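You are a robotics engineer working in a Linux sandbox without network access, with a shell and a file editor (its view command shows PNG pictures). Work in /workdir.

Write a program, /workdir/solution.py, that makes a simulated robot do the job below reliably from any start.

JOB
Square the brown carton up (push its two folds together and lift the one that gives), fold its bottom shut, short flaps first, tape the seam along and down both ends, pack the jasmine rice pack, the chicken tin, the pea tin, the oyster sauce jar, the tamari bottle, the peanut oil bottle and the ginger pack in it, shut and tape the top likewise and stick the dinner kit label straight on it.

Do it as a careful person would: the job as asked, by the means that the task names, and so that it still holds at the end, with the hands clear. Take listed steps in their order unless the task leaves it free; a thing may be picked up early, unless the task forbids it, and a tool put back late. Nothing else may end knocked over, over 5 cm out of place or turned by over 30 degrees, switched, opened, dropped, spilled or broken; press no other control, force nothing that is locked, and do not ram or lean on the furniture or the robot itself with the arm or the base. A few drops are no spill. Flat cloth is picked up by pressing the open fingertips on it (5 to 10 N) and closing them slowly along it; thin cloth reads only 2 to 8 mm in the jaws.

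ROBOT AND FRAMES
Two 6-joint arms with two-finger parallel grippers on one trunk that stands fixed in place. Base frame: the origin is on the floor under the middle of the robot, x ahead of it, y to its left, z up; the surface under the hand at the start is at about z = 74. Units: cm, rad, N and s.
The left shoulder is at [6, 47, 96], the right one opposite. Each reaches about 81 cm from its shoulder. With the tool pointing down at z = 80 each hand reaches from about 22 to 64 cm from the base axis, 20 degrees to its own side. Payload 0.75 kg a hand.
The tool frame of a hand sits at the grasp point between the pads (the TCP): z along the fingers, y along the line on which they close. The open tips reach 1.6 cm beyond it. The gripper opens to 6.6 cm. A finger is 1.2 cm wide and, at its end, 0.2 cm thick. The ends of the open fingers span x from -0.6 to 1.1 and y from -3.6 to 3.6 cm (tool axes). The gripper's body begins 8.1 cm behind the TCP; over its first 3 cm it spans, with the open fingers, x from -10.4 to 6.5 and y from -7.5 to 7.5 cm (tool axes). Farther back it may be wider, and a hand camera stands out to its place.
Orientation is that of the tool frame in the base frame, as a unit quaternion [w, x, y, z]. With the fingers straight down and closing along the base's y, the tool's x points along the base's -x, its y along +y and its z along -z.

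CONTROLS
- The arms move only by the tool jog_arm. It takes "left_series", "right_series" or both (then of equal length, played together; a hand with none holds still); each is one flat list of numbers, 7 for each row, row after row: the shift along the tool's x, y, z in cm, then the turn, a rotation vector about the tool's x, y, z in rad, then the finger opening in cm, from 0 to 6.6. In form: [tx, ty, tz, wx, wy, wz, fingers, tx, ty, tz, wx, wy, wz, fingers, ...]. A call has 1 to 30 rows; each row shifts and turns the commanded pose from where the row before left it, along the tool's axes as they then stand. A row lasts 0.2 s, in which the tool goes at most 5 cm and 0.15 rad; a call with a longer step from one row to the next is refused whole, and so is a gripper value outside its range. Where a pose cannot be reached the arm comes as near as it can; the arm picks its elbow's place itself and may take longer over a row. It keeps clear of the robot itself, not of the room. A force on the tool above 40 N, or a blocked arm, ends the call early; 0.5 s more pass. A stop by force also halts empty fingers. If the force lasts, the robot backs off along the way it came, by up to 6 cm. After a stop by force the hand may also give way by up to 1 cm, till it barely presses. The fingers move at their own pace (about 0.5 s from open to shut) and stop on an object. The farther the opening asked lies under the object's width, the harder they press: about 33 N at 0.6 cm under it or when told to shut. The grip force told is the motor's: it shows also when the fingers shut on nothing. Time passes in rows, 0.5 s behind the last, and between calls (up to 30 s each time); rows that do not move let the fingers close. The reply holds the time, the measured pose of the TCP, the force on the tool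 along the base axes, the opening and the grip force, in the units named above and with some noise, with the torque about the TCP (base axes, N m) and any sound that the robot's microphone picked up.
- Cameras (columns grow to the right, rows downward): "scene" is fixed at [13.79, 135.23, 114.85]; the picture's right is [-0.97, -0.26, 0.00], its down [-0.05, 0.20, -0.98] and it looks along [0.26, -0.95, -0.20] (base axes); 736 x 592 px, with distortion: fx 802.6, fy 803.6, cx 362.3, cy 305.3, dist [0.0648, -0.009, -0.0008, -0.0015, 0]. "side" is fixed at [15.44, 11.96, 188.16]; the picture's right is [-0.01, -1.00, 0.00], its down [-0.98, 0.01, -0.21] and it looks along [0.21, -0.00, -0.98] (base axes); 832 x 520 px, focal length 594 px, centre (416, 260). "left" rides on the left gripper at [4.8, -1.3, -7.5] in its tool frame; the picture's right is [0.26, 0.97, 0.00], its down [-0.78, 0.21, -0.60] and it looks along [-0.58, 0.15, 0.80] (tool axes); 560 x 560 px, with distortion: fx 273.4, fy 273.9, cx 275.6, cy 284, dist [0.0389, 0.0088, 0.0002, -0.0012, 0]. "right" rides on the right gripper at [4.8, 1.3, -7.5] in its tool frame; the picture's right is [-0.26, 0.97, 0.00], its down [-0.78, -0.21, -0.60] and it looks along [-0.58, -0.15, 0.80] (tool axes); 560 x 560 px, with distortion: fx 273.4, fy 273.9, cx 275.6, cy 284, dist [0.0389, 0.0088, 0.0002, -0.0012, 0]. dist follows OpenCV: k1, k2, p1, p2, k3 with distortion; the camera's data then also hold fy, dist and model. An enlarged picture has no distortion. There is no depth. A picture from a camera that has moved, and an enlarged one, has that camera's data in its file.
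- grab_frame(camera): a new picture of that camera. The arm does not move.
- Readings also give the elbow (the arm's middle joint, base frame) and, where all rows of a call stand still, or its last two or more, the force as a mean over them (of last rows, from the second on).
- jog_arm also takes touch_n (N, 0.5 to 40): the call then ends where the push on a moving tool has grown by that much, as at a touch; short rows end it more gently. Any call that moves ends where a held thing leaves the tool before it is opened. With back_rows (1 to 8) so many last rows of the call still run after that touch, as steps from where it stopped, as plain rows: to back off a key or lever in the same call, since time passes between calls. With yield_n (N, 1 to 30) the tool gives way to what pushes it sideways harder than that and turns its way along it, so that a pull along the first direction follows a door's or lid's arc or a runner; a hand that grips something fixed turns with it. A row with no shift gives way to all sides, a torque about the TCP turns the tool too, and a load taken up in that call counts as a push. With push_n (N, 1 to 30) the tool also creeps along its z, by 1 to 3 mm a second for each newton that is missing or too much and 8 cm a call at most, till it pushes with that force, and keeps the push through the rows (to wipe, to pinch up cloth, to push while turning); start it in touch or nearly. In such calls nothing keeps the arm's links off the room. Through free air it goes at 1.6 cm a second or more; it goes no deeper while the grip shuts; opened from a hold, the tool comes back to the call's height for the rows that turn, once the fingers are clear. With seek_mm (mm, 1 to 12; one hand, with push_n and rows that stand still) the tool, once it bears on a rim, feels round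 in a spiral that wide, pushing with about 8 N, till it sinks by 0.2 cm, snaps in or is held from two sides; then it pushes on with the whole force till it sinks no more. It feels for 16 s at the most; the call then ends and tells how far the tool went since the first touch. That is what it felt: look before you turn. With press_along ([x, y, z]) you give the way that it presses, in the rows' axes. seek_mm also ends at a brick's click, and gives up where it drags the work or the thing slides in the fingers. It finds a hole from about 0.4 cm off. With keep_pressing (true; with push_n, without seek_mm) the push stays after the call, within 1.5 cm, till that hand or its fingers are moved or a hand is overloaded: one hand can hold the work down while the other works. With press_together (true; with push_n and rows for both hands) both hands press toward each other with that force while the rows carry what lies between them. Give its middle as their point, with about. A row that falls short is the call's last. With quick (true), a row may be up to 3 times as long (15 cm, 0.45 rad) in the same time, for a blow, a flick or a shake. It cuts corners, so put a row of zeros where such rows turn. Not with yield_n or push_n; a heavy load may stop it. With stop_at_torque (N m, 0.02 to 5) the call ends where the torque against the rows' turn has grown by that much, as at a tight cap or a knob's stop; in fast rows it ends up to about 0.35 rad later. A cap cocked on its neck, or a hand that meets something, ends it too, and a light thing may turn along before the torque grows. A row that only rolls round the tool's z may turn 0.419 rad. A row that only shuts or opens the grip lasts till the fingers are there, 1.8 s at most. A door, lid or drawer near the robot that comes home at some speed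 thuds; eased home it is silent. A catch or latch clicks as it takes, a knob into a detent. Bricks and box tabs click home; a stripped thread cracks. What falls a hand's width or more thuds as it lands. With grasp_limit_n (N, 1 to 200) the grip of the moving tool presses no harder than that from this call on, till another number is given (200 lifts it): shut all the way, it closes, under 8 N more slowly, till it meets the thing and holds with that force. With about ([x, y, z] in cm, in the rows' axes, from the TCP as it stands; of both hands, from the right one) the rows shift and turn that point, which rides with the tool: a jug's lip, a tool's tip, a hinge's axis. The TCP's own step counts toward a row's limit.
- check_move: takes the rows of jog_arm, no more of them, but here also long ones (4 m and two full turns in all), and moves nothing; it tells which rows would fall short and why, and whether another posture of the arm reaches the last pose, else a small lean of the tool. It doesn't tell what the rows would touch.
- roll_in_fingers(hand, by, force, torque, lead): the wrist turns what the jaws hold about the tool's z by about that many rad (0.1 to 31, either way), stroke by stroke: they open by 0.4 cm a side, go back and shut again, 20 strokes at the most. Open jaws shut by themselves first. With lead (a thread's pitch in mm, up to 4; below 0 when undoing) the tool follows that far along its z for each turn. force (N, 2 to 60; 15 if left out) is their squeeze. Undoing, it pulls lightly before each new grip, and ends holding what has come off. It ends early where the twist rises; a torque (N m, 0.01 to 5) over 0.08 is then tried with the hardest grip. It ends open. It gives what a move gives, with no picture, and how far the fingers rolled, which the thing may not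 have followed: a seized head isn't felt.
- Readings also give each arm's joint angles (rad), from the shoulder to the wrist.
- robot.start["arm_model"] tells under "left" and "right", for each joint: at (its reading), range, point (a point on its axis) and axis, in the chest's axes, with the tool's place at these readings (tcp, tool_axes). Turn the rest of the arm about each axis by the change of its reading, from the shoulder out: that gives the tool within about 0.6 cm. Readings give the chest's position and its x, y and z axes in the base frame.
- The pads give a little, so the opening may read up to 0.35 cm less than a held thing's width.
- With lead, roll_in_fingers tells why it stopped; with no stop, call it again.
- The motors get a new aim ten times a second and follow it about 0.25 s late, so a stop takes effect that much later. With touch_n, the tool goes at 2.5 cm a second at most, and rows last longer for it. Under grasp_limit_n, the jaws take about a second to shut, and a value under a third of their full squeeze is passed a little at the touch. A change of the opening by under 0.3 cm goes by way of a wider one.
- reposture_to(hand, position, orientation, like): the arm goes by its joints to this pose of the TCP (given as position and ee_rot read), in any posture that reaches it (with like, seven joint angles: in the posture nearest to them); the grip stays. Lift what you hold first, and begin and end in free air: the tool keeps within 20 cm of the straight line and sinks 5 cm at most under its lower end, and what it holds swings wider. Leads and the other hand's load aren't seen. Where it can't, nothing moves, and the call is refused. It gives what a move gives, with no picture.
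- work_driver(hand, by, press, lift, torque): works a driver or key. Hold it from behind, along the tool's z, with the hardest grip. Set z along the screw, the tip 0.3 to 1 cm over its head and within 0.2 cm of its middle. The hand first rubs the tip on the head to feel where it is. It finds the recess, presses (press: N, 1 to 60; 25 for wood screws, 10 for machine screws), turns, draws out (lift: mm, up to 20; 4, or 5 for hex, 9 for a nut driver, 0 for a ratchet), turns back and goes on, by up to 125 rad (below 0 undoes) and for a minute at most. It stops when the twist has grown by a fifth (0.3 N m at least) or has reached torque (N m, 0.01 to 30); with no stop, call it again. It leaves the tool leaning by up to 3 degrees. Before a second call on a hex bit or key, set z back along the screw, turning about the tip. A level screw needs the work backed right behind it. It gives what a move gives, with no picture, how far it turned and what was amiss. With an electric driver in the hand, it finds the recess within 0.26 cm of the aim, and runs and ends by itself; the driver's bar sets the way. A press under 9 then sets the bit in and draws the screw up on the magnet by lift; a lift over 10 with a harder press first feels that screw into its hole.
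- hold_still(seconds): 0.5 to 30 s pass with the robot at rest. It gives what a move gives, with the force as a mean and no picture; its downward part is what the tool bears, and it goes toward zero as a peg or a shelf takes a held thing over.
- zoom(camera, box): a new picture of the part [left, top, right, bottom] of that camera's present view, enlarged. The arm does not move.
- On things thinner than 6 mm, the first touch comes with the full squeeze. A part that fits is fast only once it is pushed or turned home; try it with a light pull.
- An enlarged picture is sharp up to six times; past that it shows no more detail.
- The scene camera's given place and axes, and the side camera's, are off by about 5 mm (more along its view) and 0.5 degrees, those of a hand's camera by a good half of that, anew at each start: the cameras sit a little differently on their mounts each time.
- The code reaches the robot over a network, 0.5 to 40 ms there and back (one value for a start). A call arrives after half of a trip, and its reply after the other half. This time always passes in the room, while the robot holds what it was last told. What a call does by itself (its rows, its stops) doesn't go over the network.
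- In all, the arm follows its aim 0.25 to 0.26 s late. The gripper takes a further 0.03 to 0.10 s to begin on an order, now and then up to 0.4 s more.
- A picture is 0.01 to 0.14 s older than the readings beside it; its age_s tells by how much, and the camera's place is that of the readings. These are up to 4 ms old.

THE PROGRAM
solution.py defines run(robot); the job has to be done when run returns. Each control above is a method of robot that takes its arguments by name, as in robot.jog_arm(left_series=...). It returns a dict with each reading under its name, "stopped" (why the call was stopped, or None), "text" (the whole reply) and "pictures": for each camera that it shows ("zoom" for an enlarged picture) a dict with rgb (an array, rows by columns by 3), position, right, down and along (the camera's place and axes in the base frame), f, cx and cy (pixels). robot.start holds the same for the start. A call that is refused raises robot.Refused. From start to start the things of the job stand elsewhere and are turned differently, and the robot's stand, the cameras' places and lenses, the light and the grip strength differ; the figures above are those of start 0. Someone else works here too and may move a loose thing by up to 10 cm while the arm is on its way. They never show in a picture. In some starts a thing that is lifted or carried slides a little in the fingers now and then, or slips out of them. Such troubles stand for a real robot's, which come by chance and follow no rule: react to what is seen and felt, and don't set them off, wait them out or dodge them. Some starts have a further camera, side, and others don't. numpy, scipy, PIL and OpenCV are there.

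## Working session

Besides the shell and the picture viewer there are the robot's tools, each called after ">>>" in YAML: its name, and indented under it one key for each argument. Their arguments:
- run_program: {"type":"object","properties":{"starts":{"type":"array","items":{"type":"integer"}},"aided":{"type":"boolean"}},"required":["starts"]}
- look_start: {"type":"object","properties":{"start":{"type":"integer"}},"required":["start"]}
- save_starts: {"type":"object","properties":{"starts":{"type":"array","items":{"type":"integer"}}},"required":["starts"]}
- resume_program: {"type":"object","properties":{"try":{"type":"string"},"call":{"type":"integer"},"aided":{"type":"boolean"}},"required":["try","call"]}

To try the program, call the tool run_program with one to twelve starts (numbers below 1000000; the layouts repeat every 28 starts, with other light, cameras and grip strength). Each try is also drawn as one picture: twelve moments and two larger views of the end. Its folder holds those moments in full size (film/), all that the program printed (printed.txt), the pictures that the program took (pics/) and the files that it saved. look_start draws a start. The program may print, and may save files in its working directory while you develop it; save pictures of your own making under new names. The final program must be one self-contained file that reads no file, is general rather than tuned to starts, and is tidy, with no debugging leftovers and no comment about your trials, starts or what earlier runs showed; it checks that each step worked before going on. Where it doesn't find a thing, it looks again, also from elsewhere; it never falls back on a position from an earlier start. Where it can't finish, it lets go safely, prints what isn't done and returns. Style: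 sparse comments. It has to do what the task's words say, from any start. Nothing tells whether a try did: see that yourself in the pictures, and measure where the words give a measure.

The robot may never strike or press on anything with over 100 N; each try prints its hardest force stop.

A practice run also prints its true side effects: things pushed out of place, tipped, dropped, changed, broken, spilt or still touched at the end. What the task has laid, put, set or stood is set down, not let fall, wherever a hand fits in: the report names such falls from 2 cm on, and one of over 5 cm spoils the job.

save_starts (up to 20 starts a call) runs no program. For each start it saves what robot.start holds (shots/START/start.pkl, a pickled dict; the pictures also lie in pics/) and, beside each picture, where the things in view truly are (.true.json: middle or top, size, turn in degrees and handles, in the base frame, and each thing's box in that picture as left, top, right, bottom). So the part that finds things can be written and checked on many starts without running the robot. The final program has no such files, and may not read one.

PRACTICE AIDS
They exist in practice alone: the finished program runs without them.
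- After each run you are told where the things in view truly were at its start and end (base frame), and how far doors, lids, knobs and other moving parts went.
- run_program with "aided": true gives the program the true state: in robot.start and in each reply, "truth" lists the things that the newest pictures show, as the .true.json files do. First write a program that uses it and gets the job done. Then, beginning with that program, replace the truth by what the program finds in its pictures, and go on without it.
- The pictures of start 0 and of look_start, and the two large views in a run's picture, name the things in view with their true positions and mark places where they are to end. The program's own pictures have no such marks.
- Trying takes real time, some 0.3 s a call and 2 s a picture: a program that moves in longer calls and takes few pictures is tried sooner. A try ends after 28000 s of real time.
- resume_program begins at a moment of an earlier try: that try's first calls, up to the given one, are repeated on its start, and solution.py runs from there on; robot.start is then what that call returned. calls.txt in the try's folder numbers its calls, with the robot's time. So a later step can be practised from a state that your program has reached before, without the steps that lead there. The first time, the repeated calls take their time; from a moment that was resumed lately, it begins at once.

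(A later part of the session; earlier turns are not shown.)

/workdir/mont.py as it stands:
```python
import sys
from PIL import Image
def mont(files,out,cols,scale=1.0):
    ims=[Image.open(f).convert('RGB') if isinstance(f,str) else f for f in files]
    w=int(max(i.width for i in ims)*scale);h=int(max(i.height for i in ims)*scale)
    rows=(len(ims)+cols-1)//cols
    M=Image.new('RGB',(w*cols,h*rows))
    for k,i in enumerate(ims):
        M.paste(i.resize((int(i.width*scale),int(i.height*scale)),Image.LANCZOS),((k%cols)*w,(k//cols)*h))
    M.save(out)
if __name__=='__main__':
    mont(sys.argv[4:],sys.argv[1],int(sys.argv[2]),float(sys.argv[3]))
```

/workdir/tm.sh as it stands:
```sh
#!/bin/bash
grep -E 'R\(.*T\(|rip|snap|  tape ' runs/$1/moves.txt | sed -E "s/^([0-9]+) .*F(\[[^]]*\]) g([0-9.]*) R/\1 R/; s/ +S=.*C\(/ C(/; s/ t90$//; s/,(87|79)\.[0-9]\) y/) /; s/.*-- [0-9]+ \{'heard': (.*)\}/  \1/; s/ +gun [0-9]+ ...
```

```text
truly, at the start (base frame, cm): brown carton middle [46.4, 3.0, 74.2], turned -92.0 degrees; jasmine rice pack middle [68.6, 30.8, 78.4], turned -24.0 degrees; brown carton inside top [41.4, 3.1, 82.3], turned -92.0 degrees; chicken tin middle [47.9, 22.1, 77.0], turned 38.0 degrees; pea tin middle [36.8, 28.2, 77.7], turned -7.0 degrees; oyster sauce jar middle [47.8, 36.2, 77.3], turned -87.0 degrees; tamari bottle middle [54.4, 43.3, 78.5], turned -103.0 degrees; peanut oil bottle middle [34.3, 18.7, 78.0], turned 145.0 degrees; ginger pack middle [66.1, 8.8, 77.0], turned 141.0 degrees; dinner kit label middle [69.3, -39.7, 81.5], turned -87.0 degrees; brown carton back bottom flap middle [36.2, -12.7, 75.1], turned to 0.0 degrees (shut 90.0, open 0.0); brown carton right bottom flap middle [36.5, -15.7, 74.5], turned to -0.0 degrees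 (shut 90.0, open 0.0); brown carton front bottom flap middle [36.8, 3.3, 74.2], turned to 0.0 degrees (shut 90.0, open 0.0); brown carton left bottom flap middle [37.3, 6.3, 74.8], turned to 0.0 degrees (shut 90.0, open 0.0); brown carton back wall middle [45.8, -13.0, 75.1], turned to 178.0 degrees (shut 90.0, open 0.0); brown carton right wall middle [45.7, -16.0, 74.5], turned to 2.0 degrees (shut 90.0, open 0.0)
truly, at the end (base frame, cm): brown carton middle [41.4, 5.4, 79.7], turned -33.0 degrees; jasmine rice pack middle [29.5, 0.6, 79.1], turned -31.0 degrees; chicken tin middle [43.3, -2.3, 77.7], turned 123.0 degrees; pea tin middle [40.2, -8.4, 78.4], turned -21.0 degrees; oyster sauce jar middle [37.2, -2.6, 77.8], turned -101.0 degrees; tamari bottle middle [32.6, 5.7, 79.2], turned -127.0 degrees; peanut oil bottle middle [33.2, -5.0, 78.3], turned 102.0 degrees; ginger pack middle [38.7, 3.8, 77.3], turned 56.0 degrees; dinner kit label middle [34.4, -4.1, 85.5], turned -123.0 degrees; red tape gun middle [45.3, -35.8, 76.9], turned 6.0 degrees; knob bezel middle [41.7, 58.7, 74.4], turned -90.0 degrees; stove knob middle [49.7, 59.2, 75.4], turned -60.0 degrees; knob bezel middle [41.7, 66.7, 74.4], turned -90.0 degrees; igniter cap middle [57.2, 59.2, 75.5], turned -90.0 degrees; stove knob middle [49.7, 66.7, 75.4], turned -120.0 degrees; brown carton back top flap middle [34.3, -4.6, 85.3], turned to 90.2 degrees (shut 90.0, open 0.0)
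truly, parts that move: brown carton back bottom flap turns from 90 (shut) to 0 (open) degrees: 0 at the start, -5.5 to 90.5 on the way, 90 at the end; brown carton right bottom flap turns from 90 (shut) to 0 (open) degrees: -0 at the start, -0 to 151.5 on the way, 89.7 at the end; brown carton front bottom flap turns from 90 (shut) to 0 (open) degrees: 0 at the start, -2.4 to 90.4 on the way, 90 at the end; brown carton left bottom flap turns from 90 (shut) to 0 (open) degrees: 0 at the start, -6.8 to 154.5 on the way, 89.7 at the end; brown carton back wall turns from 90 (shut) to 0 (open) degrees: 178 at the start, 86.2 to 178 on the way, 88.6 at the end; brown carton right wall turns from 90 (shut) to 0 (open) degrees: 2 at the start, 2 to 135 on the way, 91.4 at the end; brown carton left wall turns from 90 (shut) to 0 (open) degrees: 2 at the start, 2 to 135 on the way, 91.4 at the end; brown carton left top flap turns from 90 (shut) to 0 (open) degrees: 0 at the start, -102.1 to 97 on the way, 89.9 at the end
something slipped out of the fingers

start 52: the program ran to its end; ended at 1091 s after 659 calls; force stops 0; side effects: none; picture: runs/079_start52/film.png
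truly, at the start (base frame, cm): brown carton middle [44.7, 3.0, 74.2], turned -90.0 degrees; jasmine rice pack middle [65.9, 10.6, 78.4], turned 143.0 degrees; brown carton inside top [39.7, 3.0, 82.3], turned -90.0 degrees; chicken tin middle [31.7, 22.5, 77.0], turned 116.0 degrees; pea tin middle [49.5, 39.2, 77.7], turned -28.0 degrees; oyster sauce jar middle [66.8, 38.3, 77.3], turned -179.0 degrees; tamari bottle middle [57.2, 27.5, 78.5], turned 33.0 degrees; peanut oil bottle middle [42.8, 20.2, 78.0], turned 15.0 degrees; ginger pack middle [33.3, 42.4, 77.0], turned 3.0 degrees; dinner kit label middle [66.7, -36.0, 81.5], turned -90.0 degrees; brown carton front bottom flap middle [35.1, 3.0, 74.2], turned to 0.0 degrees (shut 90.0, open 0.0); brown carton left bottom flap middle [35.5, 6.0, 74.8], turned to 0.0 degrees (shut 90.0, open 0.0); brown carton back bottom flap middle [35.1, -13.0, 75.1], turned to 0.0 degrees (shut 90.0, open 0.0); brown carton left wall middle [44.7, 6.0, 74.8], turned to 2.0 degrees (shut 90.0, open 0.0); brown carton back wall middle [44.7, -13.0, 75.1], turned to 178.0 degrees (shut 90.0, open 0.0); brown carton right bottom flap middle [35.5, -16.0, 74.5], turned to -0.0 degrees (shut 90.0, open 0.0)
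truly, at the end (base frame, cm): brown carton middle [41.3, 6.1, 79.7], turned -32.0 degrees; jasmine rice pack middle [29.6, 1.2, 79.1], turned 152.0 degrees; brown carton inside top [37.0, -0.8, 74.8], turned -32.0 degrees; chicken tin middle [43.9, -1.3, 77.7], turned 142.0 degrees; pea tin middle [40.7, -7.4, 78.4], turned -42.0 degrees; oyster sauce jar middle [37.2, -1.9, 77.8], turned 177.0 degrees; tamari bottle middle [32.5, 6.0, 79.2], turned 28.0 degrees; peanut oil bottle middle [33.0, -4.5, 78.3], turned -38.0 degrees; ginger pack middle [38.0, 3.8, 77.3], turned -122.0 degrees; dinner kit label middle [34.2, -3.9, 85.5], turned -122.0 degrees; red tape gun middle [46.6, -38.8, 76.9], turned 8.0 degrees; knob bezel middle [41.7, 58.7, 74.4], turned -90.0 degrees; stove knob middle [49.7, 59.2, 75.4], turned -60.0 degrees; knob bezel middle [41.7, 66.7, 74.4], turned -90.0 degrees; igniter cap middle [57.2, 59.2, 75.5], turned -90.0 degrees; stove knob middle [49.7, 66.7, 75.4], turned -120.0 degrees
truly, parts that move: brown carton front bottom flap turns from 90 (shut) to 0 (open) degrees: 0 at the start, -2.4 to 90.4 on the way, 90 at the end; brown carton left bottom flap turns from 90 (shut) to 0 (open) degrees: 0 at the start, -3.5 to 152.6 on the way, 89.7 at the end; brown carton back bottom flap turns from 90 (shut) to 0 (open) degrees: 0 at the start, -6.1 to 90.4 on the way, 90 at the end; brown carton left wall turns from 90 (shut) to 0 (open) degrees: 2 at the start, 2 to 135 on the way, 91.9 at the end; brown carton back wall turns from 90 (shut) to 0 (open) degrees: 178 at the start, 87.1 to 178 on the way, 88.1 at the end; brown carton right bottom flap turns from 90 (shut) to 0 (open) degrees: -0 at the start, -0 to 146.2 on the way, 89.7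 at the end; brown carton left top flap turns from 90 (shut) to 0 (open) degrees: 0 at the start, -102.3 to 97.8 on the way, 89.9 at the end; brown carton front top flap turns from 90 (shut) to 0 (open) degrees: 0 at the start, -111.6 to 90.3 on the way, 90.2 at the end

start 74: the program ran to its end; ended at 1267 s after 742 calls; force stops 1, the hardest at 40 N; side effects: none; picture: runs/079_start74/film.png
truly, at the start (base frame, cm): brown carton middle [36.6, -3.6, 74.2], turned -102.0 degrees; jasmine rice pack middle [48.7, 23.3, 78.4], turned -121.0 degrees; brown carton inside top [31.8, -2.6, 82.3], turned -102.0 degrees; chicken tin middle [32.8, 34.2, 77.0], turned 180.0 degrees; pea tin middle [30.1, 16.3, 77.7], turned -29.0 degrees; oyster sauce jar middle [36.8, 24.9, 77.3], turned -37.0 degrees; tamari bottle middle [47.8, 31.4, 78.5], turned 67.0 degrees; peanut oil bottle middle [58.5, 31.3, 78.0], turned -38.0 degrees; ginger pack middle [46.2, 12.4, 77.0], turned -73.0 degrees; dinner kit label middle [67.0, -43.1, 81.5], turned -86.0 degrees; brown carton left bottom flap middle [28.2, 1.2, 74.8], turned to 0.0 degrees (shut 90.0, open 0.0); brown carton front bottom flap middle [27.2, -1.6, 74.2], turned to 0.0 degrees (shut 90.0, open 0.0); brown carton back bottom flap middle [23.9, -17.3, 75.1], turned to 0.0 degrees (shut 90.0, open 0.0); brown carton left wall middle [37.3, -0.7, 74.8], turned to 2.0 degrees (shut 90.0, open 0.0); brown carton back wall middle [33.3, -19.3, 75.1], turned to 178.0 degrees (shut 90.0, open 0.0); brown carton right bottom flap middle [23.6, -20.3, 74.5], turned to -0.0 degrees (shut 90.0, open 0.0)
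truly, at the end (base frame, cm): brown carton middle [41.5, 6.1, 79.7], turned -32.0 degrees; jasmine rice pack middle [29.9, 1.5, 79.1], turned 149.0 degrees; brown carton inside top [37.2, -0.8, 74.8], turned -32.0 degrees; chicken tin middle [43.7, -1.7, 77.7], turned 156.0 degrees; pea tin middle [40.8, -7.6, 78.4], turned -13.0 degrees; oyster sauce jar middle [37.6, -2.0, 77.8], turned 10.0 degrees; tamari bottle middle [32.6, 6.2, 79.2], turned 64.0 degrees; peanut oil bottle middle [33.5, -4.6, 78.3], turned -141.0 degrees; ginger pack middle [38.2, 3.7, 77.3], turned -121.0 degrees; dinner kit label middle [34.4, -3.8, 85.5], turned -122.0 degrees; red tape gun middle [43.3, -46.8, 76.9], turned 3.0 degrees; knob bezel middle [36.7, 53.7, 74.4], turned -90.0 degrees; stove knob middle [44.7, 54.2, 75.4], turned -60.0 degrees; knob bezel middle [36.7, 61.7, 74.4], turned -90.0 degrees; igniter cap middle [52.2, 54.2, 75.5], turned -90.0 degrees; stove knob middle [44.7, 61.7, 75.4], turned -120.0 degrees
truly, parts that move: brown carton left bottom flap turns from 90 (shut) to 0 (open) degrees: 0 at the start, -4.2 to 150.2 on the way, 89.7 at the end; brown carton front bottom flap turns from 90 (shut) to 0 (open) degrees: 0 at the start, -2.6 to 90.4 on the way, 90 at the end; brown carton back bottom flap turns from 90 (shut) to 0 (open) degrees: 0 at the start, -7.7 to 90.4 on the way, 90 at the end; brown carton left wall turns from 90 (shut) to 0 (open) degrees: 2 at the start, 2 to 135 on the way, 92.3 at the end; brown carton back wall turns from 90 (shut) to 0 (open) degrees: 178 at the start, 83.9 to 178 on the way, 87.7 at the end; brown carton right bottom flap turns from 90 (shut) to 0 (open) degrees: -0 at the start, -1.5 to 151.7 on the way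, 89.8 at the end; brown carton right top flap turns from 90 (shut) to 0 (open) degrees: -0 at the start, -112.1 to 96.7 on the way, 89.9 at the end; brown carton right wall turns from 90 (shut) to 0 (open) degrees: 2 at the start, 2 to 135 on the way, 92.3 at the end
```

```bash
cd /workdir; grep -E "FAIL|RETRY|!!|  tape |DONE|thud" runs/079_*/log.txt | sed -E 's/runs.079_start//; s/.log.txt//' | cut -c1-230
```

```text
29:  tape 331 [1.0, 1.0, 1.0]
29:  tape 623 [1.0, 1.0, 1.0]
29:DONE
38:  tape 296 [1.0, 1.0, 1.0]
38:   !! 405 stopped in row 3 (left hand): the held thing left the tool; the commanded pose is now the measured one
38:  RETRY 408 something slipped out of the fingers [('<lambda>', 1955), ('pack', 1292), ('place', 1216)]
38:  RETRY 476 the oyster sauce jar is not to be seen [('gather', 1982), ('find', 1082)]
38:  RETRY 545 the oyster sauce jar is not to be seen [('gather', 1982), ('find', 1082)]
38:  RETRY 614 the oyster sauce jar is not to be seen [('gather', 1982), ('find', 1082)]
38:FAIL 14 pack the oyster sauce jar Trouble('the oyster sauce jar is not to be seen') [('attempt', 1991), ('gather', 1982), ('find', 1082)]
42:  tape 271 [1.0, 1.0, 1.0]
42:  tape 559 [1.0, 1.0, 1.0]
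42:DONE
43:  RETRY 101 the jasmine rice pack does not stay in its place [('<lambda>', 1945), ('make_room', 1381), ('make_handy', 1270), ('set_aside', 1260), ('pick', 1186)]
43:  RETRY 132 the jasmine rice pack does not stay in its place [('<lambda>', 1945), ('make_room', 1381), ('make_handy', 1270), ('set_aside', 1260), ('pick', 1186)]
43:  RETRY 160 the jasmine rice pack does not stay in its place [('<lambda>', 1945), ('make_room', 1381), ('make_handy', 1270), ('set_aside', 1260), ('pick', 1186)]
43:   -- 393 {'heard': 'thud'}
43:FAIL 7 tape the bottom Trouble('something slipped out of the fingers') [('reach', 616), ('travel', 610), ('<genexpr>', 610), ('play', 661), ('check_load', 440)]
45:   !! 128 stopped in row 4 (left hand): the held thing left the tool; the commanded pose is now the measured one
45:  RETRY 131 something slipped out of the fingers [('<lambda>', 1945), ('make_room', 1381), ('make_handy', 1270), ('set_aside', 1260), ('place', 1216)]
45:  tape 347 [1.0, 0.78, 1.0]
45:  tape 644 [1.0, 1.0, 1.0]
45:DONE
47:  RETRY 74 the flat carton is not clearly seen [('survey', 1135), ('calibrate', 1042)]
47:  RETRY 147 the flat carton is not clearly seen [('survey', 1135), ('calibrate', 1042)]
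47:  tape 483 [1.0, 1.0, 1.0]
47:FAIL 9 turn the carton over Trouble('the right hand cannot work at [ 29. -13.  92.]') [('attempt', 1992), ('turn_over', 1590), ('reach', 615), ('require', 21)]
52:  tape 326 [1.0, 1.0, 1.0]
52:  tape 610 [1.0, 1.0, 1.0]
52:DONE
55:   !! 98 stopped in row 4 (left hand): the held thing left the tool; the commanded pose is now the measured one
55:  RETRY 101 something slipped out of the fingers [('<lambda>', 1945), ('make_room', 1381), ('make_handy', 1270), ('set_aside', 1260), ('place', 1216)]
55:   !! 132 stopped in row 3 (left hand): the held thing left the tool; the commanded pose is now the measured one
55:  RETRY 135 something slipped out of the fingers [('<lambda>', 1945), ('make_room', 1381), ('make_handy', 1270), ('set_aside', 1260), ('pick', 1201)]
55:  RETRY 217 the carton did not open [('open_up', 1433)]
55:  RETRY 248 the carton did not open [('open_up', 1433)]
55:   !! 408 stopped in row 16 (right hand): the held thing left the tool; the commanded pose is now the measured one
55:FAIL 7 tape the bottom Trouble('something slipped out of the fingers') [('move', 534), ('move', 692), ('follow', 672), ('play', 661), ('check_load', 440)]
56:  tape 311 [1.0, 0.78, 1.0]
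56:  tape 594 [1.0, 0.78, 1.0]
56:DONE
69:  tape 324 [1.0, 1.0, 1.0]
69:  tape 607 [1.0, 1.0, 1.0]
69:DONE
74:   !! 160 stopped in row 2 (right hand): the force on the tool passed its limit at 40 N (the readings are from after the stop); the commanded pose is now the measured one
74:  tape 327 [0.67, 1.0, 0.78]
74:  tape 405 [1.0, 1.0, 1.0]
74:  tape 691 [1.0, 1.0, 1.0]
74:DONE
82:  tape 299 [1.0, 1.0, 1.0]
82:  tape 582 [1.0, 1.0, 0.78]
82:DONE
```

```bash
cd /workdir && f() { sed -E 's/([a-z_<>]+):[0-9]+ /\1 /g; s/ +(S|[a-z]{2})=[-0-9]+//g; s/ move move follow//; s/<lambda> //' | cut -c1-210; }; echo 43; grep -B9 "^FAIL" runs/079_start43/moves.txt | f; echo 55; grep -B9 "^FAIL" runs/079_start55/moves.txt | f; echo 38; grep -B8 "RETRY 408" runs/079_start38/moves.txt | f; echo 45;  grep -B6 "RETRY 131" runs/079_start45/moves.txt | f; echo 55;  grep -B6 -E "RETRY (101|135)" runs/079_start55/moves.txt | f; python3 mont.py v/a.jpg 3 0.8 runs/079_start43/v_*fail.jpg runs/079_start55/v_*fail.jpg runs/079_start38/v_0409*.jpg
```

```text
43
388 561.4 tape run_gun down_near_wall roll | r (14.9,15.2,101.0) e(0.3,-0.2,1.0) F[-6, 6, -1] g2.32 R(-11.5,-0.1,-0.3)T(-12.4,-0.5,-1.6)t91 P6-0.6 C(42.4,6.4,87.6) y147 t90
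   -- 389 {'heard': 'rip'}
389 562.3 tape run_gun down_near_wall roll | r (14.7,15.3,99.6) e(0.1,-0.1,0.8) F[-6, 7, 0] g2.33 R(-11.3,-0.0,-0.7)T(-12.3,-0.7,-2.5)t91 P6-0.4 C(42.4,6.4,87.6) y147 t90
   -- 390 {'heard': 'rip'}
390 563.2 tape run_gun down_near_wall roll | r (14.6,15.3,98.1) e(0.1,-0.1,0.3) F[-7, 7, 0] g2.35 R(-11.2,-0.1,-1.9)T(-12.4,-0.7,-3.9)t90 P6-1.2 C(42.4,6.4,87.6) y147 t90
   -- 391 {'heard': 'snap'}
391 567.9 tape run_gun down_near_wall swing | r (22.7,10.5,116.6) e(0.3,0.3,-0.2) F[-1, 0, -10] g2.29 R(-17.9,0.3,4.8)T(-19.5,0.1,5.2)t89 C(42.4,6.4,87.6) y147 t90
   -- 393 {'heard': 'thud'}
393 575.4 tape run_gun return_gun | r (49.0,-37.2,114.3) e(-0.2,0.1,0.5) F[-5, 2, 0] g0.01 C(42.4,6.4,87.6) y147 t90
FAIL 7 tape the bottom Trouble('something slipped out of the fingers') [('reach', 616), ('travel', 610), ('<genexpr>', 610), ('play', 661), ('check_load', 440)]
55
   -- 402 {'heard': 'rip'}
402 640.0 tape run_gun down_near_wall roll | r (15.3,15.7,99.9) e(0.1,-0.1,1.0) F[-8, 5, 0] g2.7 R(-10.5,-0.3,1.7)T(-12.4,-1.1,-3.6)t92 P6-1.0 C(42.5,5.6,87.6) y144 t90
403 641.0 tape run_gun down_near_wall roll | r (15.2,15.7,98.1) e(0.0,-0.1,0.4) F[-7, 3, 0] g2.7 R(-10.4,-0.3,0.7)T(-12.6,-0.8,-4.8)t92 P6-1.4 C(42.6,5.5,87.6) y146 t90
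   -- 404 {'heard': 'snap'}
404 645.8 tape run_gun down_near_wall swing | r (22.8,10.7,116.0) e(0.2,0.1,-0.1) F[0, 2, -9] g2.29 R(-17.7,0.2,4.9)T(-20.1,0.9,4.2)t90 C(42.6,5.5,87.6) y146 t90
406 653.6 tape run_gun return_gun | r (45.6,-40.5,114.4) e(-0.6,-0.1,0.6) F[1, 1, -1] g2.17 R(40.1,-23.0,7.6)T(39.1,-26.7,6.9)t92 C(42.6,5.5,87.6) y146 t90
407 655.1 tape run_gun return_gun | r (46.0,-40.7,97.4) e(-0.2,-0.3,0.7) F[1, 0, -2] g2.17 R(40.6,-22.7,-9.2)T(39.5,-26.3,-9.8)t92 C(42.6,5.5,87.6) y146 t90
   !! 408 stopped in row 16 (right hand): the held thing left the tool; the commanded pose is now the measured one
411 660.7 tape run_gun return_gun | r (40.7,-39.5,81.0) e(0.0,0.0,0.0) F[-4, 1, 3] g0.0 C(42.7,5.6,87.6) y146 t90
FAIL 7 tape the bottom Trouble('something slipped out of the fingers') [('move', 534), ('move', 692), ('follow', 672), ('play', 661), ('check_load', 440)]
38
  sight 401 q0.60 moved 0.1 oyst(0.4,0.0)
402 699.3 pack pick straddle | l (32.0,32.0,80.6) e(-0.2,-0.0,-0.1) F[2, 0, 4] g6.01 C(41.5,4.7,79.7) y-34 t90
403 700.7 pack pick | l (32.0,32.0,80.6) e(-0.2,-0.1,-0.1) F[1, 1, 8] g4.18 C(41.5,4.7,79.7) y-34 t90
404 701.8 pack pick | l (32.2,31.8,85.6) e(0.1,-0.2,-0.2) F[-1, 1, -7] g4.19 C(41.5,4.7,79.7) y-34 t90
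   !! 405 stopped in row 3 (left hand): the held thing left the tool; the commanded pose is now the measured one
   -- 405 {'heard': 'crash'}
408 705.9 pack place | l (33.4,31.1,90.5) e(-0.0,0.1,-0.2) F[-2, 1, -5] g0.01 C(41.5,4.7,79.7) y-34 t90
   branch 408 [-1.1  0.6  1.1  0.3  1.1 -0.8] [-0.3 -0.2  2.5 -0.6  0.5  1.3]
  RETRY 408 something slipped out of the fingers [('<lambda>', 1955), ('pack', 1292), ('place', 1216)]
45
  sight 124 q0.51 moved 0.0 oyst(0.3,-0.2)
125 178.1 make_room make_handy set_aside pick straddle | l (48.3,36.0,80.7) e(-0.0,0.0,-0.1) F[3, 0, 3] g6.01 C(46.4,3.0,74.2) y-92 t0
126 179.5 make_room make_handy set_aside pick | l (48.2,36.0,80.5) e(-0.1,0.1,-0.2) F[3, -1, 9] g4.0 C(46.4,3.0,74.2) y-92 t0
127 180.6 make_room make_handy set_aside pick | l (48.3,36.0,85.6) e(0.0,0.0,-0.1) F[-1, 1, -5] g4.11 C(46.4,3.0,74.2) y-92 t0
   !! 128 stopped in row 4 (left hand): the held thing left the tool; the commanded pose is now the measured one
131 184.6 make_room make_handy set_aside place | l (49.7,35.9,93.5) e(0.1,0.1,-0.0) F[0, 0, -3] g0.0 C(46.4,3.0,74.2) y-92 t0
  RETRY 131 something slipped out of the fingers [('<lambda>', 1945), ('make_room', 1381), ('make_handy', 1270), ('set_aside', 1260), ('place', 1216)]
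55
  sight 94 q0.71 moved 0.1 chic(-0.6,0.5)
95 138.0 make_room make_handy set_aside pick straddle | l (51.6,29.0,79.8) e(-0.0,-0.2,0.1) F[3, -2, 4] g6.59  C(35.5,-2.7,74.2) y-80 t0
96 139.4 make_room make_handy set_aside pick | l (51.6,29.1,79.7) e(-0.1,-0.2,-0.0) F[0, -1, 8] g5.29  C(35.5,-2.7,74.2) y-80 t0
97 140.6 make_room make_handy set_aside pick | l (51.7,29.1,84.6) e(0.1,-0.1,-0.1) F[-2, 1, -4] g5.38  C(35.5,-2.7,74.2) y-80 t0
   !! 98 stopped in row 4 (left hand): the held thing left the tool; the commanded pose is now the measured one
101 144.6 make_room make_handy set_aside place | l (52.8,28.8,90.8) e(0.1,0.0,-0.1) F[-1, 1, -2] g0.0  C(35.5,-2.7,74.2) y-80 t0
  RETRY 101 something slipped out of the fingers [('<lambda>', 1945), ('make_room', 1381), ('make_handy', 1270), ('set_aside', 1260), ('place', 1216)]
--
127 174.3 make_room make_handy set_aside pick | l (57.8,37.7,84.4) e(-0.0,-0.0,0.3) F[4, -1, 3] g6.56  C(35.5,-2.7,74.2) y-80 t0
  sight 129 q0.72 moved 0.1 pea (-0.7,0.6)
130 176.8 make_room make_handy set_aside pick straddle | l (57.9,37.7,81.1) e(0.0,-0.0,-0.0) F[4, 0, 3] g6.56  C(35.5,-2.7,74.2) y-80 t0
131 178.2 make_room make_handy set_aside pick | l (57.9,37.7,81.0) e(-0.0,-0.0,-0.1) F[3, -2, 6] g5.29  C(35.5,-2.7,74.2) y-80 t0
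   !! 132 stopped in row 3 (left hand): the held thing left the tool; the commanded pose is now the measured one
135 183.0 make_room make_handy set_aside pick | l (57.9,37.8,86.2) e(-0.0,0.0,0.1) F[-6, 1, -2] g0.0  C(35.5,-2.7,74.2) y-80 t0
  RETRY 135 something slipped out of the fingers [('<lambda>', 1945), ('make_room', 1381), ('make_handy', 1270), ('set_aside', 1260), ('pick', 1201)]
```

View /workdir/v/a.jpg

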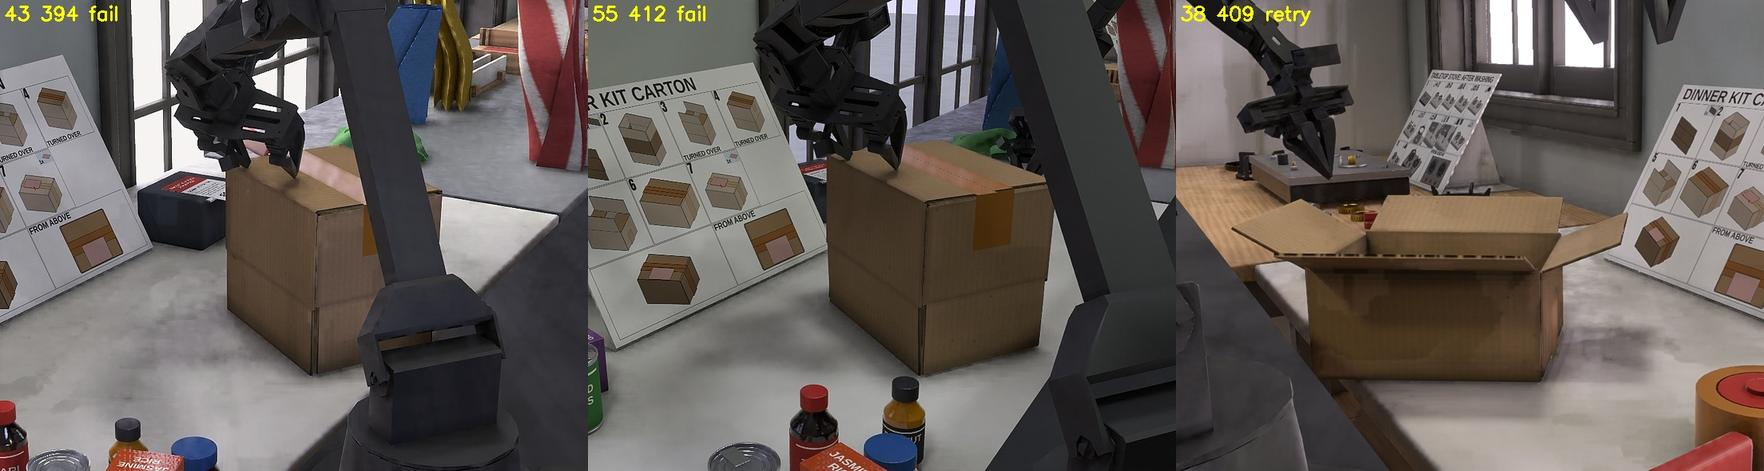

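```bash
cd /workdir && ls runs/079_start43/film; ./tm.sh 079_start43 | cut -c1-90 | tail -42; grep -E "take_gun" runs/079_start{43,55,42}/moves.txt | sed -E 's/([a-z_<>]+):[0-9]+ //g; s/ +(S|[a-z]{2})=[-0-9]+//g' | cut -c10-160; grep -E "run_gun" runs/079_start55/moves.txt | sed -E 's/([a-z_<>]+):[0-9]+ //g; s/ +(S|[a-z]{2})=[-0-9]+//g; s/ C\(.*//' | cut -c1-160 | tail -22
```

```text
00_0s.png
01_22s.png
02_47s.png
03_84s.png
04_117s.png
05_147s.png
06_182s.png
07_228s.png
08_284s.png
09_374s.png
10_470s.png
11_575s.png

350 R(40.0,-21.5,-10.4)T(40.5,-20.2,-10.5)t91 C(42.5,6.3) 147
351 R(39.9,-21.4,6.9)T(40.4,-20.2,6.7)t92 C(42.5,6.3) 147
352 R(8.7,0.2,4.4)T(9.1,1.5,3.5)t96 C(42.5,6.3) 147
 gauge 0.73  R(8.7,1.5,3.7)T(8.9,1.8,3.7)t96
355 R(8.9,0.1,3.8)T(9.2,0.3,3.7)t90 C(42.5,6.3) 147
 gauge 0.81  R(9.1,0.1,3.7)T(9.2,0.3,3.7)t90
358 R(14.8,-0.5,-2.4)T(15.0,-0.3,-2.4)t91 C(42.5,6.3) 147  rip
359 R(12.6,-0.5,-3.8)T(12.9,-0.2,-4.1)t91 P2+1.1 C(42.5,6.3) 147
360 R(12.5,-0.6,-3.7)T(12.9,-0.3,-4.1)t91 P4+1.5 C(42.4,6.3) 147
361 R(12.4,-0.6,-3.4)T(12.9,-0.2,-4.0)t92 P6+1.0 C(42.3,6.2) 147
362 R(12.1,-0.8,-2.8)T(12.8,-0.3,-3.8)t91 P6-0.8 C(42.3,6.2) 147  rip
363 R(12.0,-0.6,-1.4)T(12.9,-0.1,-2.6)t91 P6-1.1 C(42.3,6.2) 147  rip
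364 R(11.9,-0.4,0.0)T(13.0,0.0,-1.4)t92 P6-1.2 C(42.2,6.2) 147
365 R(14.6,0.1,3.7)T(15.5,0.4,2.3)t92 C(42.3,6.2) 147
366 R(9.5,-0.0,3.7)T(10.1,0.7,3.4)t91 C(42.3,6.3) 147
 gauge 0.72  R(9.6,0.4,3.6)T(10.2,0.8,3.4)t91
369 R(9.7,-0.2,2.2)T(10.4,0.2,2.1)t90 C(42.3,6.3) 147
370 R(9.8,-0.2,1.6)T(10.2,-0.0,1.4)t90 P3-0.2 C(42.4,6.3) 147  rip
371 R(9.9,-0.4,1.2)T(10.3,-0.2,1.3)t90 P6-0.7 C(42.5,6.4) 147
372 R(9.9,-0.5,1.3)T(10.1,-0.4,1.4)t90 P8-1.9 C(42.5,6.4) 147  rip
373 R(8.1,-0.5,1.2)T(8.2,-0.3,1.4)t89 P8-6.4 C(42.5,6.4) 147  rip
374 R(3.6,-0.3,1.2)T(3.8,-0.1,1.3)t89 P8-4.0 C(42.5,6.4) 147  rip
375 R(-0.4,-0.3,1.1)T(-0.1,-0.2,1.3)t90 P8-2.8 C(42.5,6.4) 147  rip
377 R(-4.5,-0.4,1.1)T(-4.0,-0.3,1.4)t89 P8-2.7 C(42.4,6.4) 147  rip
381 R(-7.8,-0.4,1.0)T(-7.5,-0.3,1.3)t90 P8-2.1 C(42.4,6.4) 147  rip
382 R(-9.5,0.0,1.0)T(-9.1,0.2,1.4)t90 P8-2.1 C(42.4,6.4) 147
383 R(-14.4,0.2,2.9)T(-14.1,0.1,3.2)t90 C(42.4,6.4) 147
384 R(-14.4,0.2,-0.8)T(-14.2,0.3,-0.5)t90 C(42.4,6.4) 147  rip
385 R(-12.6,-0.3,-1.9)T(-12.3,-0.3,-1.5)t89 P2+0.7 C(42.4,6.4) 147
386 R(-12.3,-0.5,-1.5)T(-12.4,-0.5,-1.7)t89 P4-0.0 C(42.4,6.4) 147
387 R(-11.9,-0.4,-1.1)T(-12.3,-0.4,-1.6)t90 P6-1.0 C(42.4,6.4) 147
388 R(-11.5,-0.1,-0.3)T(-12.4,-0.5,-1.6)t91 P6-0.6 C(42.4,6.4) 147  rip
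389 R(-11.3,-0.0,-0.7)T(-12.3,-0.7,-2.5)t91 P6-0.4 C(42.4,6.4) 147  rip
390 R(-11.2,-0.1,-1.9)T(-12.4,-0.7,-3.9)t90 P6-1.2 C(42.4,6.4) 147  snap
391 R(-17.9,0.3,4.8)T(-19.5,0.1,5.2)t89 C(42.4,6.4) 147
start43/moves.497.6 | r (46.3,-39.1,96.8) e(0.1,-0.3,0.1) F[-6, -1, -1] g6.6 C(42.5,6.3,87.7) y147 t90
start43/moves.499.4 | r (46.3,-39.0,96.6) e(0.1,-0.3,-0.1) F[-7, 0, 0] g6.6 C(42.5,6.3,87.7) y147 t90
start43/moves.501.9 | r (41.4,-36.1,76.3) e(-0.2,-0.1,-0.4) F[3, 0, 3] g4.47 C(42.5,6.3,87.7) y147 t90
start43/moves.503.0 | r (42.9,-35.7,76.7) e(0.1,0.1,0.0) F[-9, -1, 2] g3.2 C(42.5,6.3,87.7) y147 t90
start43/moves.503.9 | r (42.9,-35.7,76.7) e(0.2,0.1,0.0) F[-8, -2, 3] g2.24 C(42.5,6.3,87.7) y147 t90
start43/moves.508.0 | r (49.4,-37.3,96.6) e(0.2,-0.0,-0.2) F[2, 0, -10] g2.18 R(40.0,-21.5,-10.4)T(40.5,-20.2,-10.5)t91 C(42.5,6.3,87.7) y147 t90
start43/moves.509.5 | r (49.3,-37.3,113.8) e(0.1,0.0,0.1) F[-1, 0, -9] g2.17 R(39.9,-21.4,6.9)T(40.4,-20.2,6.7)t92 C(42.5,6.3,87.7) y147 t90
start55/moves.557.1 | r (42.8,-43.4,96.5) e(-0.1,-0.2,-0.2) F[0, 1, 1] g6.59 C(42.6,5.7,87.7) y143 t90
start55/moves.559.0 | r (42.9,-43.5,96.6) e(-0.3,-0.2,-0.1) F[-8, 1, -2] g6.59 C(42.6,5.7,87.7) y143 t90
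start55/moves.561.3 | r (38.3,-41.0,76.7) e(-0.2,-0.2,0.0) F[3, 0, 3] g4.49 C(42.6,5.7,87.7) y143 t90
start55/moves.562.4 | r (39.9,-40.4,76.7) e(0.2,0.2,0.0) F[-7, 0, 3] g3.22 C(42.6,5.7,87.7) y143 t90
start55/moves.563.4 | r (40.0,-40.4,76.8) e(0.3,0.2,0.1) F[-7, -2, 4] g2.29 C(42.6,5.7,87.7) y143 t90
start55/moves.567.5 | r (46.3,-40.5,96.5) e(0.0,-0.1,-0.3) F[8, -2, -10] g2.19 R(40.8,-24.9,-10.6)T(40.7,-22.5,-10.6)t94 C(42.6,5.7,87.7) y143 t90
start55/moves.569.1 | r (46.3,-40.5,114.1) e(0.0,-0.1,0.4) F[0, 0, -8] g2.19 R(41.0,-24.7,7.3)T(40.9,-22.3,7.3)t94 C(42.6,5.7,87.7) y143 t90
start42/moves.368.9 | r (50.2,-28.6,96.6) e(-0.1,-0.1,-0.1) F[-9, -3, -2] g6.57 C(42.3,5.0,87.9) y145 t91
start42/moves.370.8 | r (50.2,-28.6,96.5) e(-0.1,0.0,-0.2) F[-11, -3, -3] g6.57 C(42.3,5.0,87.9) y145 t91
start42/moves.373.1 | r (46.1,-25.2,76.5) e(-0.1,-0.1,-0.2) F[-8, -4, 3] g4.46 C(42.3,5.0,87.9) y145 t91
start42/moves.374.3 | r (47.3,-25.3,76.7) e(-0.1,-0.1,-0.0) F[-9, -3, 2] g3.17 C(42.3,5.0,87.9) y145 t91
start42/moves.375.2 | r (47.4,-25.3,76.7) e(0.0,-0.1,0.0) F[-8, -3, 4] g2.3 C(42.2,5.0,87.9) y145 t91
start42/moves.379.4 | r (53.2,-30.8,96.3) e(-0.0,-0.0,-0.5) F[-1, 1, -9] g2.2 R(38.8,-10.8,-10.8)T(38.6,-9.1,-11.0)t93 C(42.3,5.0,87.9) y145 t91
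start42/moves.381.1 | r (53.5,-31.0,113.6) e(0.2,-0.2,-0.2) F[-1, 0, -9] g2.2 R(39.4,-10.7,6.7)T(38.9,-9.2,6.2)t93 C(42.3,5.0,87.9) y145 t91
start42/moves.858.4 | r (50.3,-28.6,96.9) e(-0.0,-0.0,0.2) F[-10, -3, -3] g6.58 C(42.5,5.0,79.7) y-33 t90
start42/moves.860.3 | r (50.6,-29.4,96.9) e(-0.0,-0.1,0.2) F[-11, -2, -3] g6.58 C(42.5,5.0,79.7) y-33 t90
start42/moves.862.6 | r (46.7,-26.0,76.9) e(0.2,-0.0,0.2) F[-8, -4, 2] g4.48 C(42.5,5.0,79.7) y-33 t90
start42/moves.863.8 | r (47.7,-26.0,76.8) e(0.0,-0.0,0.1) F[-9, -4, 2] g3.17 C(42.5,5.0,79.7) y-33 t90
start42/moves.864.7 | r (47.9,-26.0,76.8) e(0.2,-0.1,0.1) F[-7, -4, 4] g2.32 C(42.5,5.0,79.7) y-33 t90
start42/moves.868.9 | r (53.6,-31.3,96.6) e(0.1,0.1,-0.1) F[1, 1, -10] g2.18 R(39.6,-11.7,-2.5)T(38.8,-10.5,-2.2)t94 C(42.5,5.0,79.7) y-33 t90
start42/moves.870.4 | r (53.6,-31.7,114.2) e(0.0,-0.2,0.5) F[0, 0, -9] g2.18 R(39.9,-11.9,15.2)T(38.9,-10.6,15.4)t94 C(42.5,5.0,79.7) y-33 t90
386 613.8 | r (46.2,-6.4,112.6) e(0.4,-0.5,0.3) F[6, 4, 9] g2.19 R(8.0,-0.4,1.6)T(7.6,-0.7,1.3)t89 P8-2.9
387 615.8 | r (42.6,-4.1,112.7) e(0.2,-0.4,0.4) F[4, 3, 9] g2.19 R(3.6,-0.4,1.7)T(3.5,-0.8,1.3)t89 P8-2.4
388 617.6 | r (39.3,-1.7,112.8) e(0.1,-0.4,0.5) F[3, 1, 10] g2.19 R(-0.6,-0.4,1.8)T(-0.5,-1.0,1.3)t89 P8-2.7
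389 619.1 | l (31.3,17.1,101.0) e(0.2,-0.3,0.1) F[3, -6, 1] g6.6
390 620.8 | r (35.5,1.0,112.9) e(0.0,-0.3,0.6) F[-1, -7, 9] g2.19 R(-4.7,-0.3,1.8)T(-4.7,-0.8,1.3)t89 P8-0.8
391 624.0 | l (46.6,7.9,98.2) e(0.0,0.1,0.3) F[-10, 7, -2] g6.6
392 625.8 | l (44.6,2.7,95.1) e(0.1,-0.1,0.2) F[0, 0, 4] g6.6
393 626.9 | l (44.5,2.7,95.0) e(-0.1,-0.1,0.1) F[3, -3, 25] g6.6 P10+0.1
394 628.2 | r (33.3,3.0,112.9) e(0.3,-0.1,0.6) F[0, -8, 11] g2.19 R(-7.5,0.1,1.9)T(-7.5,-0.5,1.3)t89 P8-1.3
395 629.4 | r (31.5,4.3,112.8) e(0.1,0.0,0.5) F[-1, -8, 11] g2.19 R(-9.9,0.0,1.8)T(-10.0,-0.7,1.3)t89 P8-0.5
396 632.3 | r (23.1,10.2,114.1) e(0.2,-0.1,0.9) F[-1, -11, -6] g2.2 R(-14.2,0.2,3.4)T(-14.1,-0.1,2.6)t92
397 635.3 | r (13.6,17.1,102.1) e(0.1,0.0,1.1) F[1, -12, -1] g2.19 R(-14.4,0.2,-0.2)T(-13.4,-0.1,-0.5)t92
398 636.4 | r (14.7,15.8,100.2) e(-0.5,0.0,-0.9) F[-5, 16, -8] g2.25 R(-12.9,-0.4,-2.1)T(-12.7,-0.9,-3.6)t91 P2+1.0
399 637.2 | r (15.0,15.7,100.4) e(-0.3,-0.1,-0.6) F[-6, 5, -9] g2.38 R(-12.1,-0.5,-0.9)T(-12.7,-1.0,-3.8)t91 P5-0.1
400 638.2 | r (15.4,15.7,100.7) e(0.2,-0.2,-0.3) F[-6, 14, -10] g2.54 R(-11.2,-0.4,0.3)T(-12.6,-1.1,-3.6)t91 P6+0.3
401 639.1 | r (15.5,15.5,100.9) e(0.3,-0.3,0.9) F[-5, 3, -2] g2.65 R(-10.6,-0.4,1.5)T(-12.7,-1.1,-3.6)t92 P6-0.1
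402 640.0 | r (15.3,15.7,99.9) e(0.1,-0.1,1.0) F[-8, 5, 0] g2.7 R(-10.5,-0.3,1.7)T(-12.4,-1.1,-3.6)t92 P6-1.0
403 641.0 | r (15.2,15.7,98.1) e(0.0,-0.1,0.4) F[-7, 3, 0] g2.7 R(-10.4,-0.3,0.7)T(-12.6,-0.8,-4.8)t92 P6-1.4
404 645.8 | r (22.8,10.7,116.0) e(0.2,0.1,-0.1) F[0, 2, -9] g2.29 R(-17.7,0.2,4.9)T(-20.1,0.9,4.2)t90
406 653.6 | r (45.6,-40.5,114.4) e(-0.6,-0.1,0.6) F[1, 1, -1] g2.17 R(40.1,-23.0,7.6)T(39.1,-26.7,6.9)t92
407 655.1 | r (46.0,-40.7,97.4) e(-0.2,-0.3,0.7) F[1, 0, -2] g2.17 R(40.6,-22.7,-9.2)T(39.5,-26.3,-9.8)t92
411 660.7 | r (40.7,-39.5,81.0) e(0.0,0.0,0.0) F[-4, 1, 3] g0.0
```

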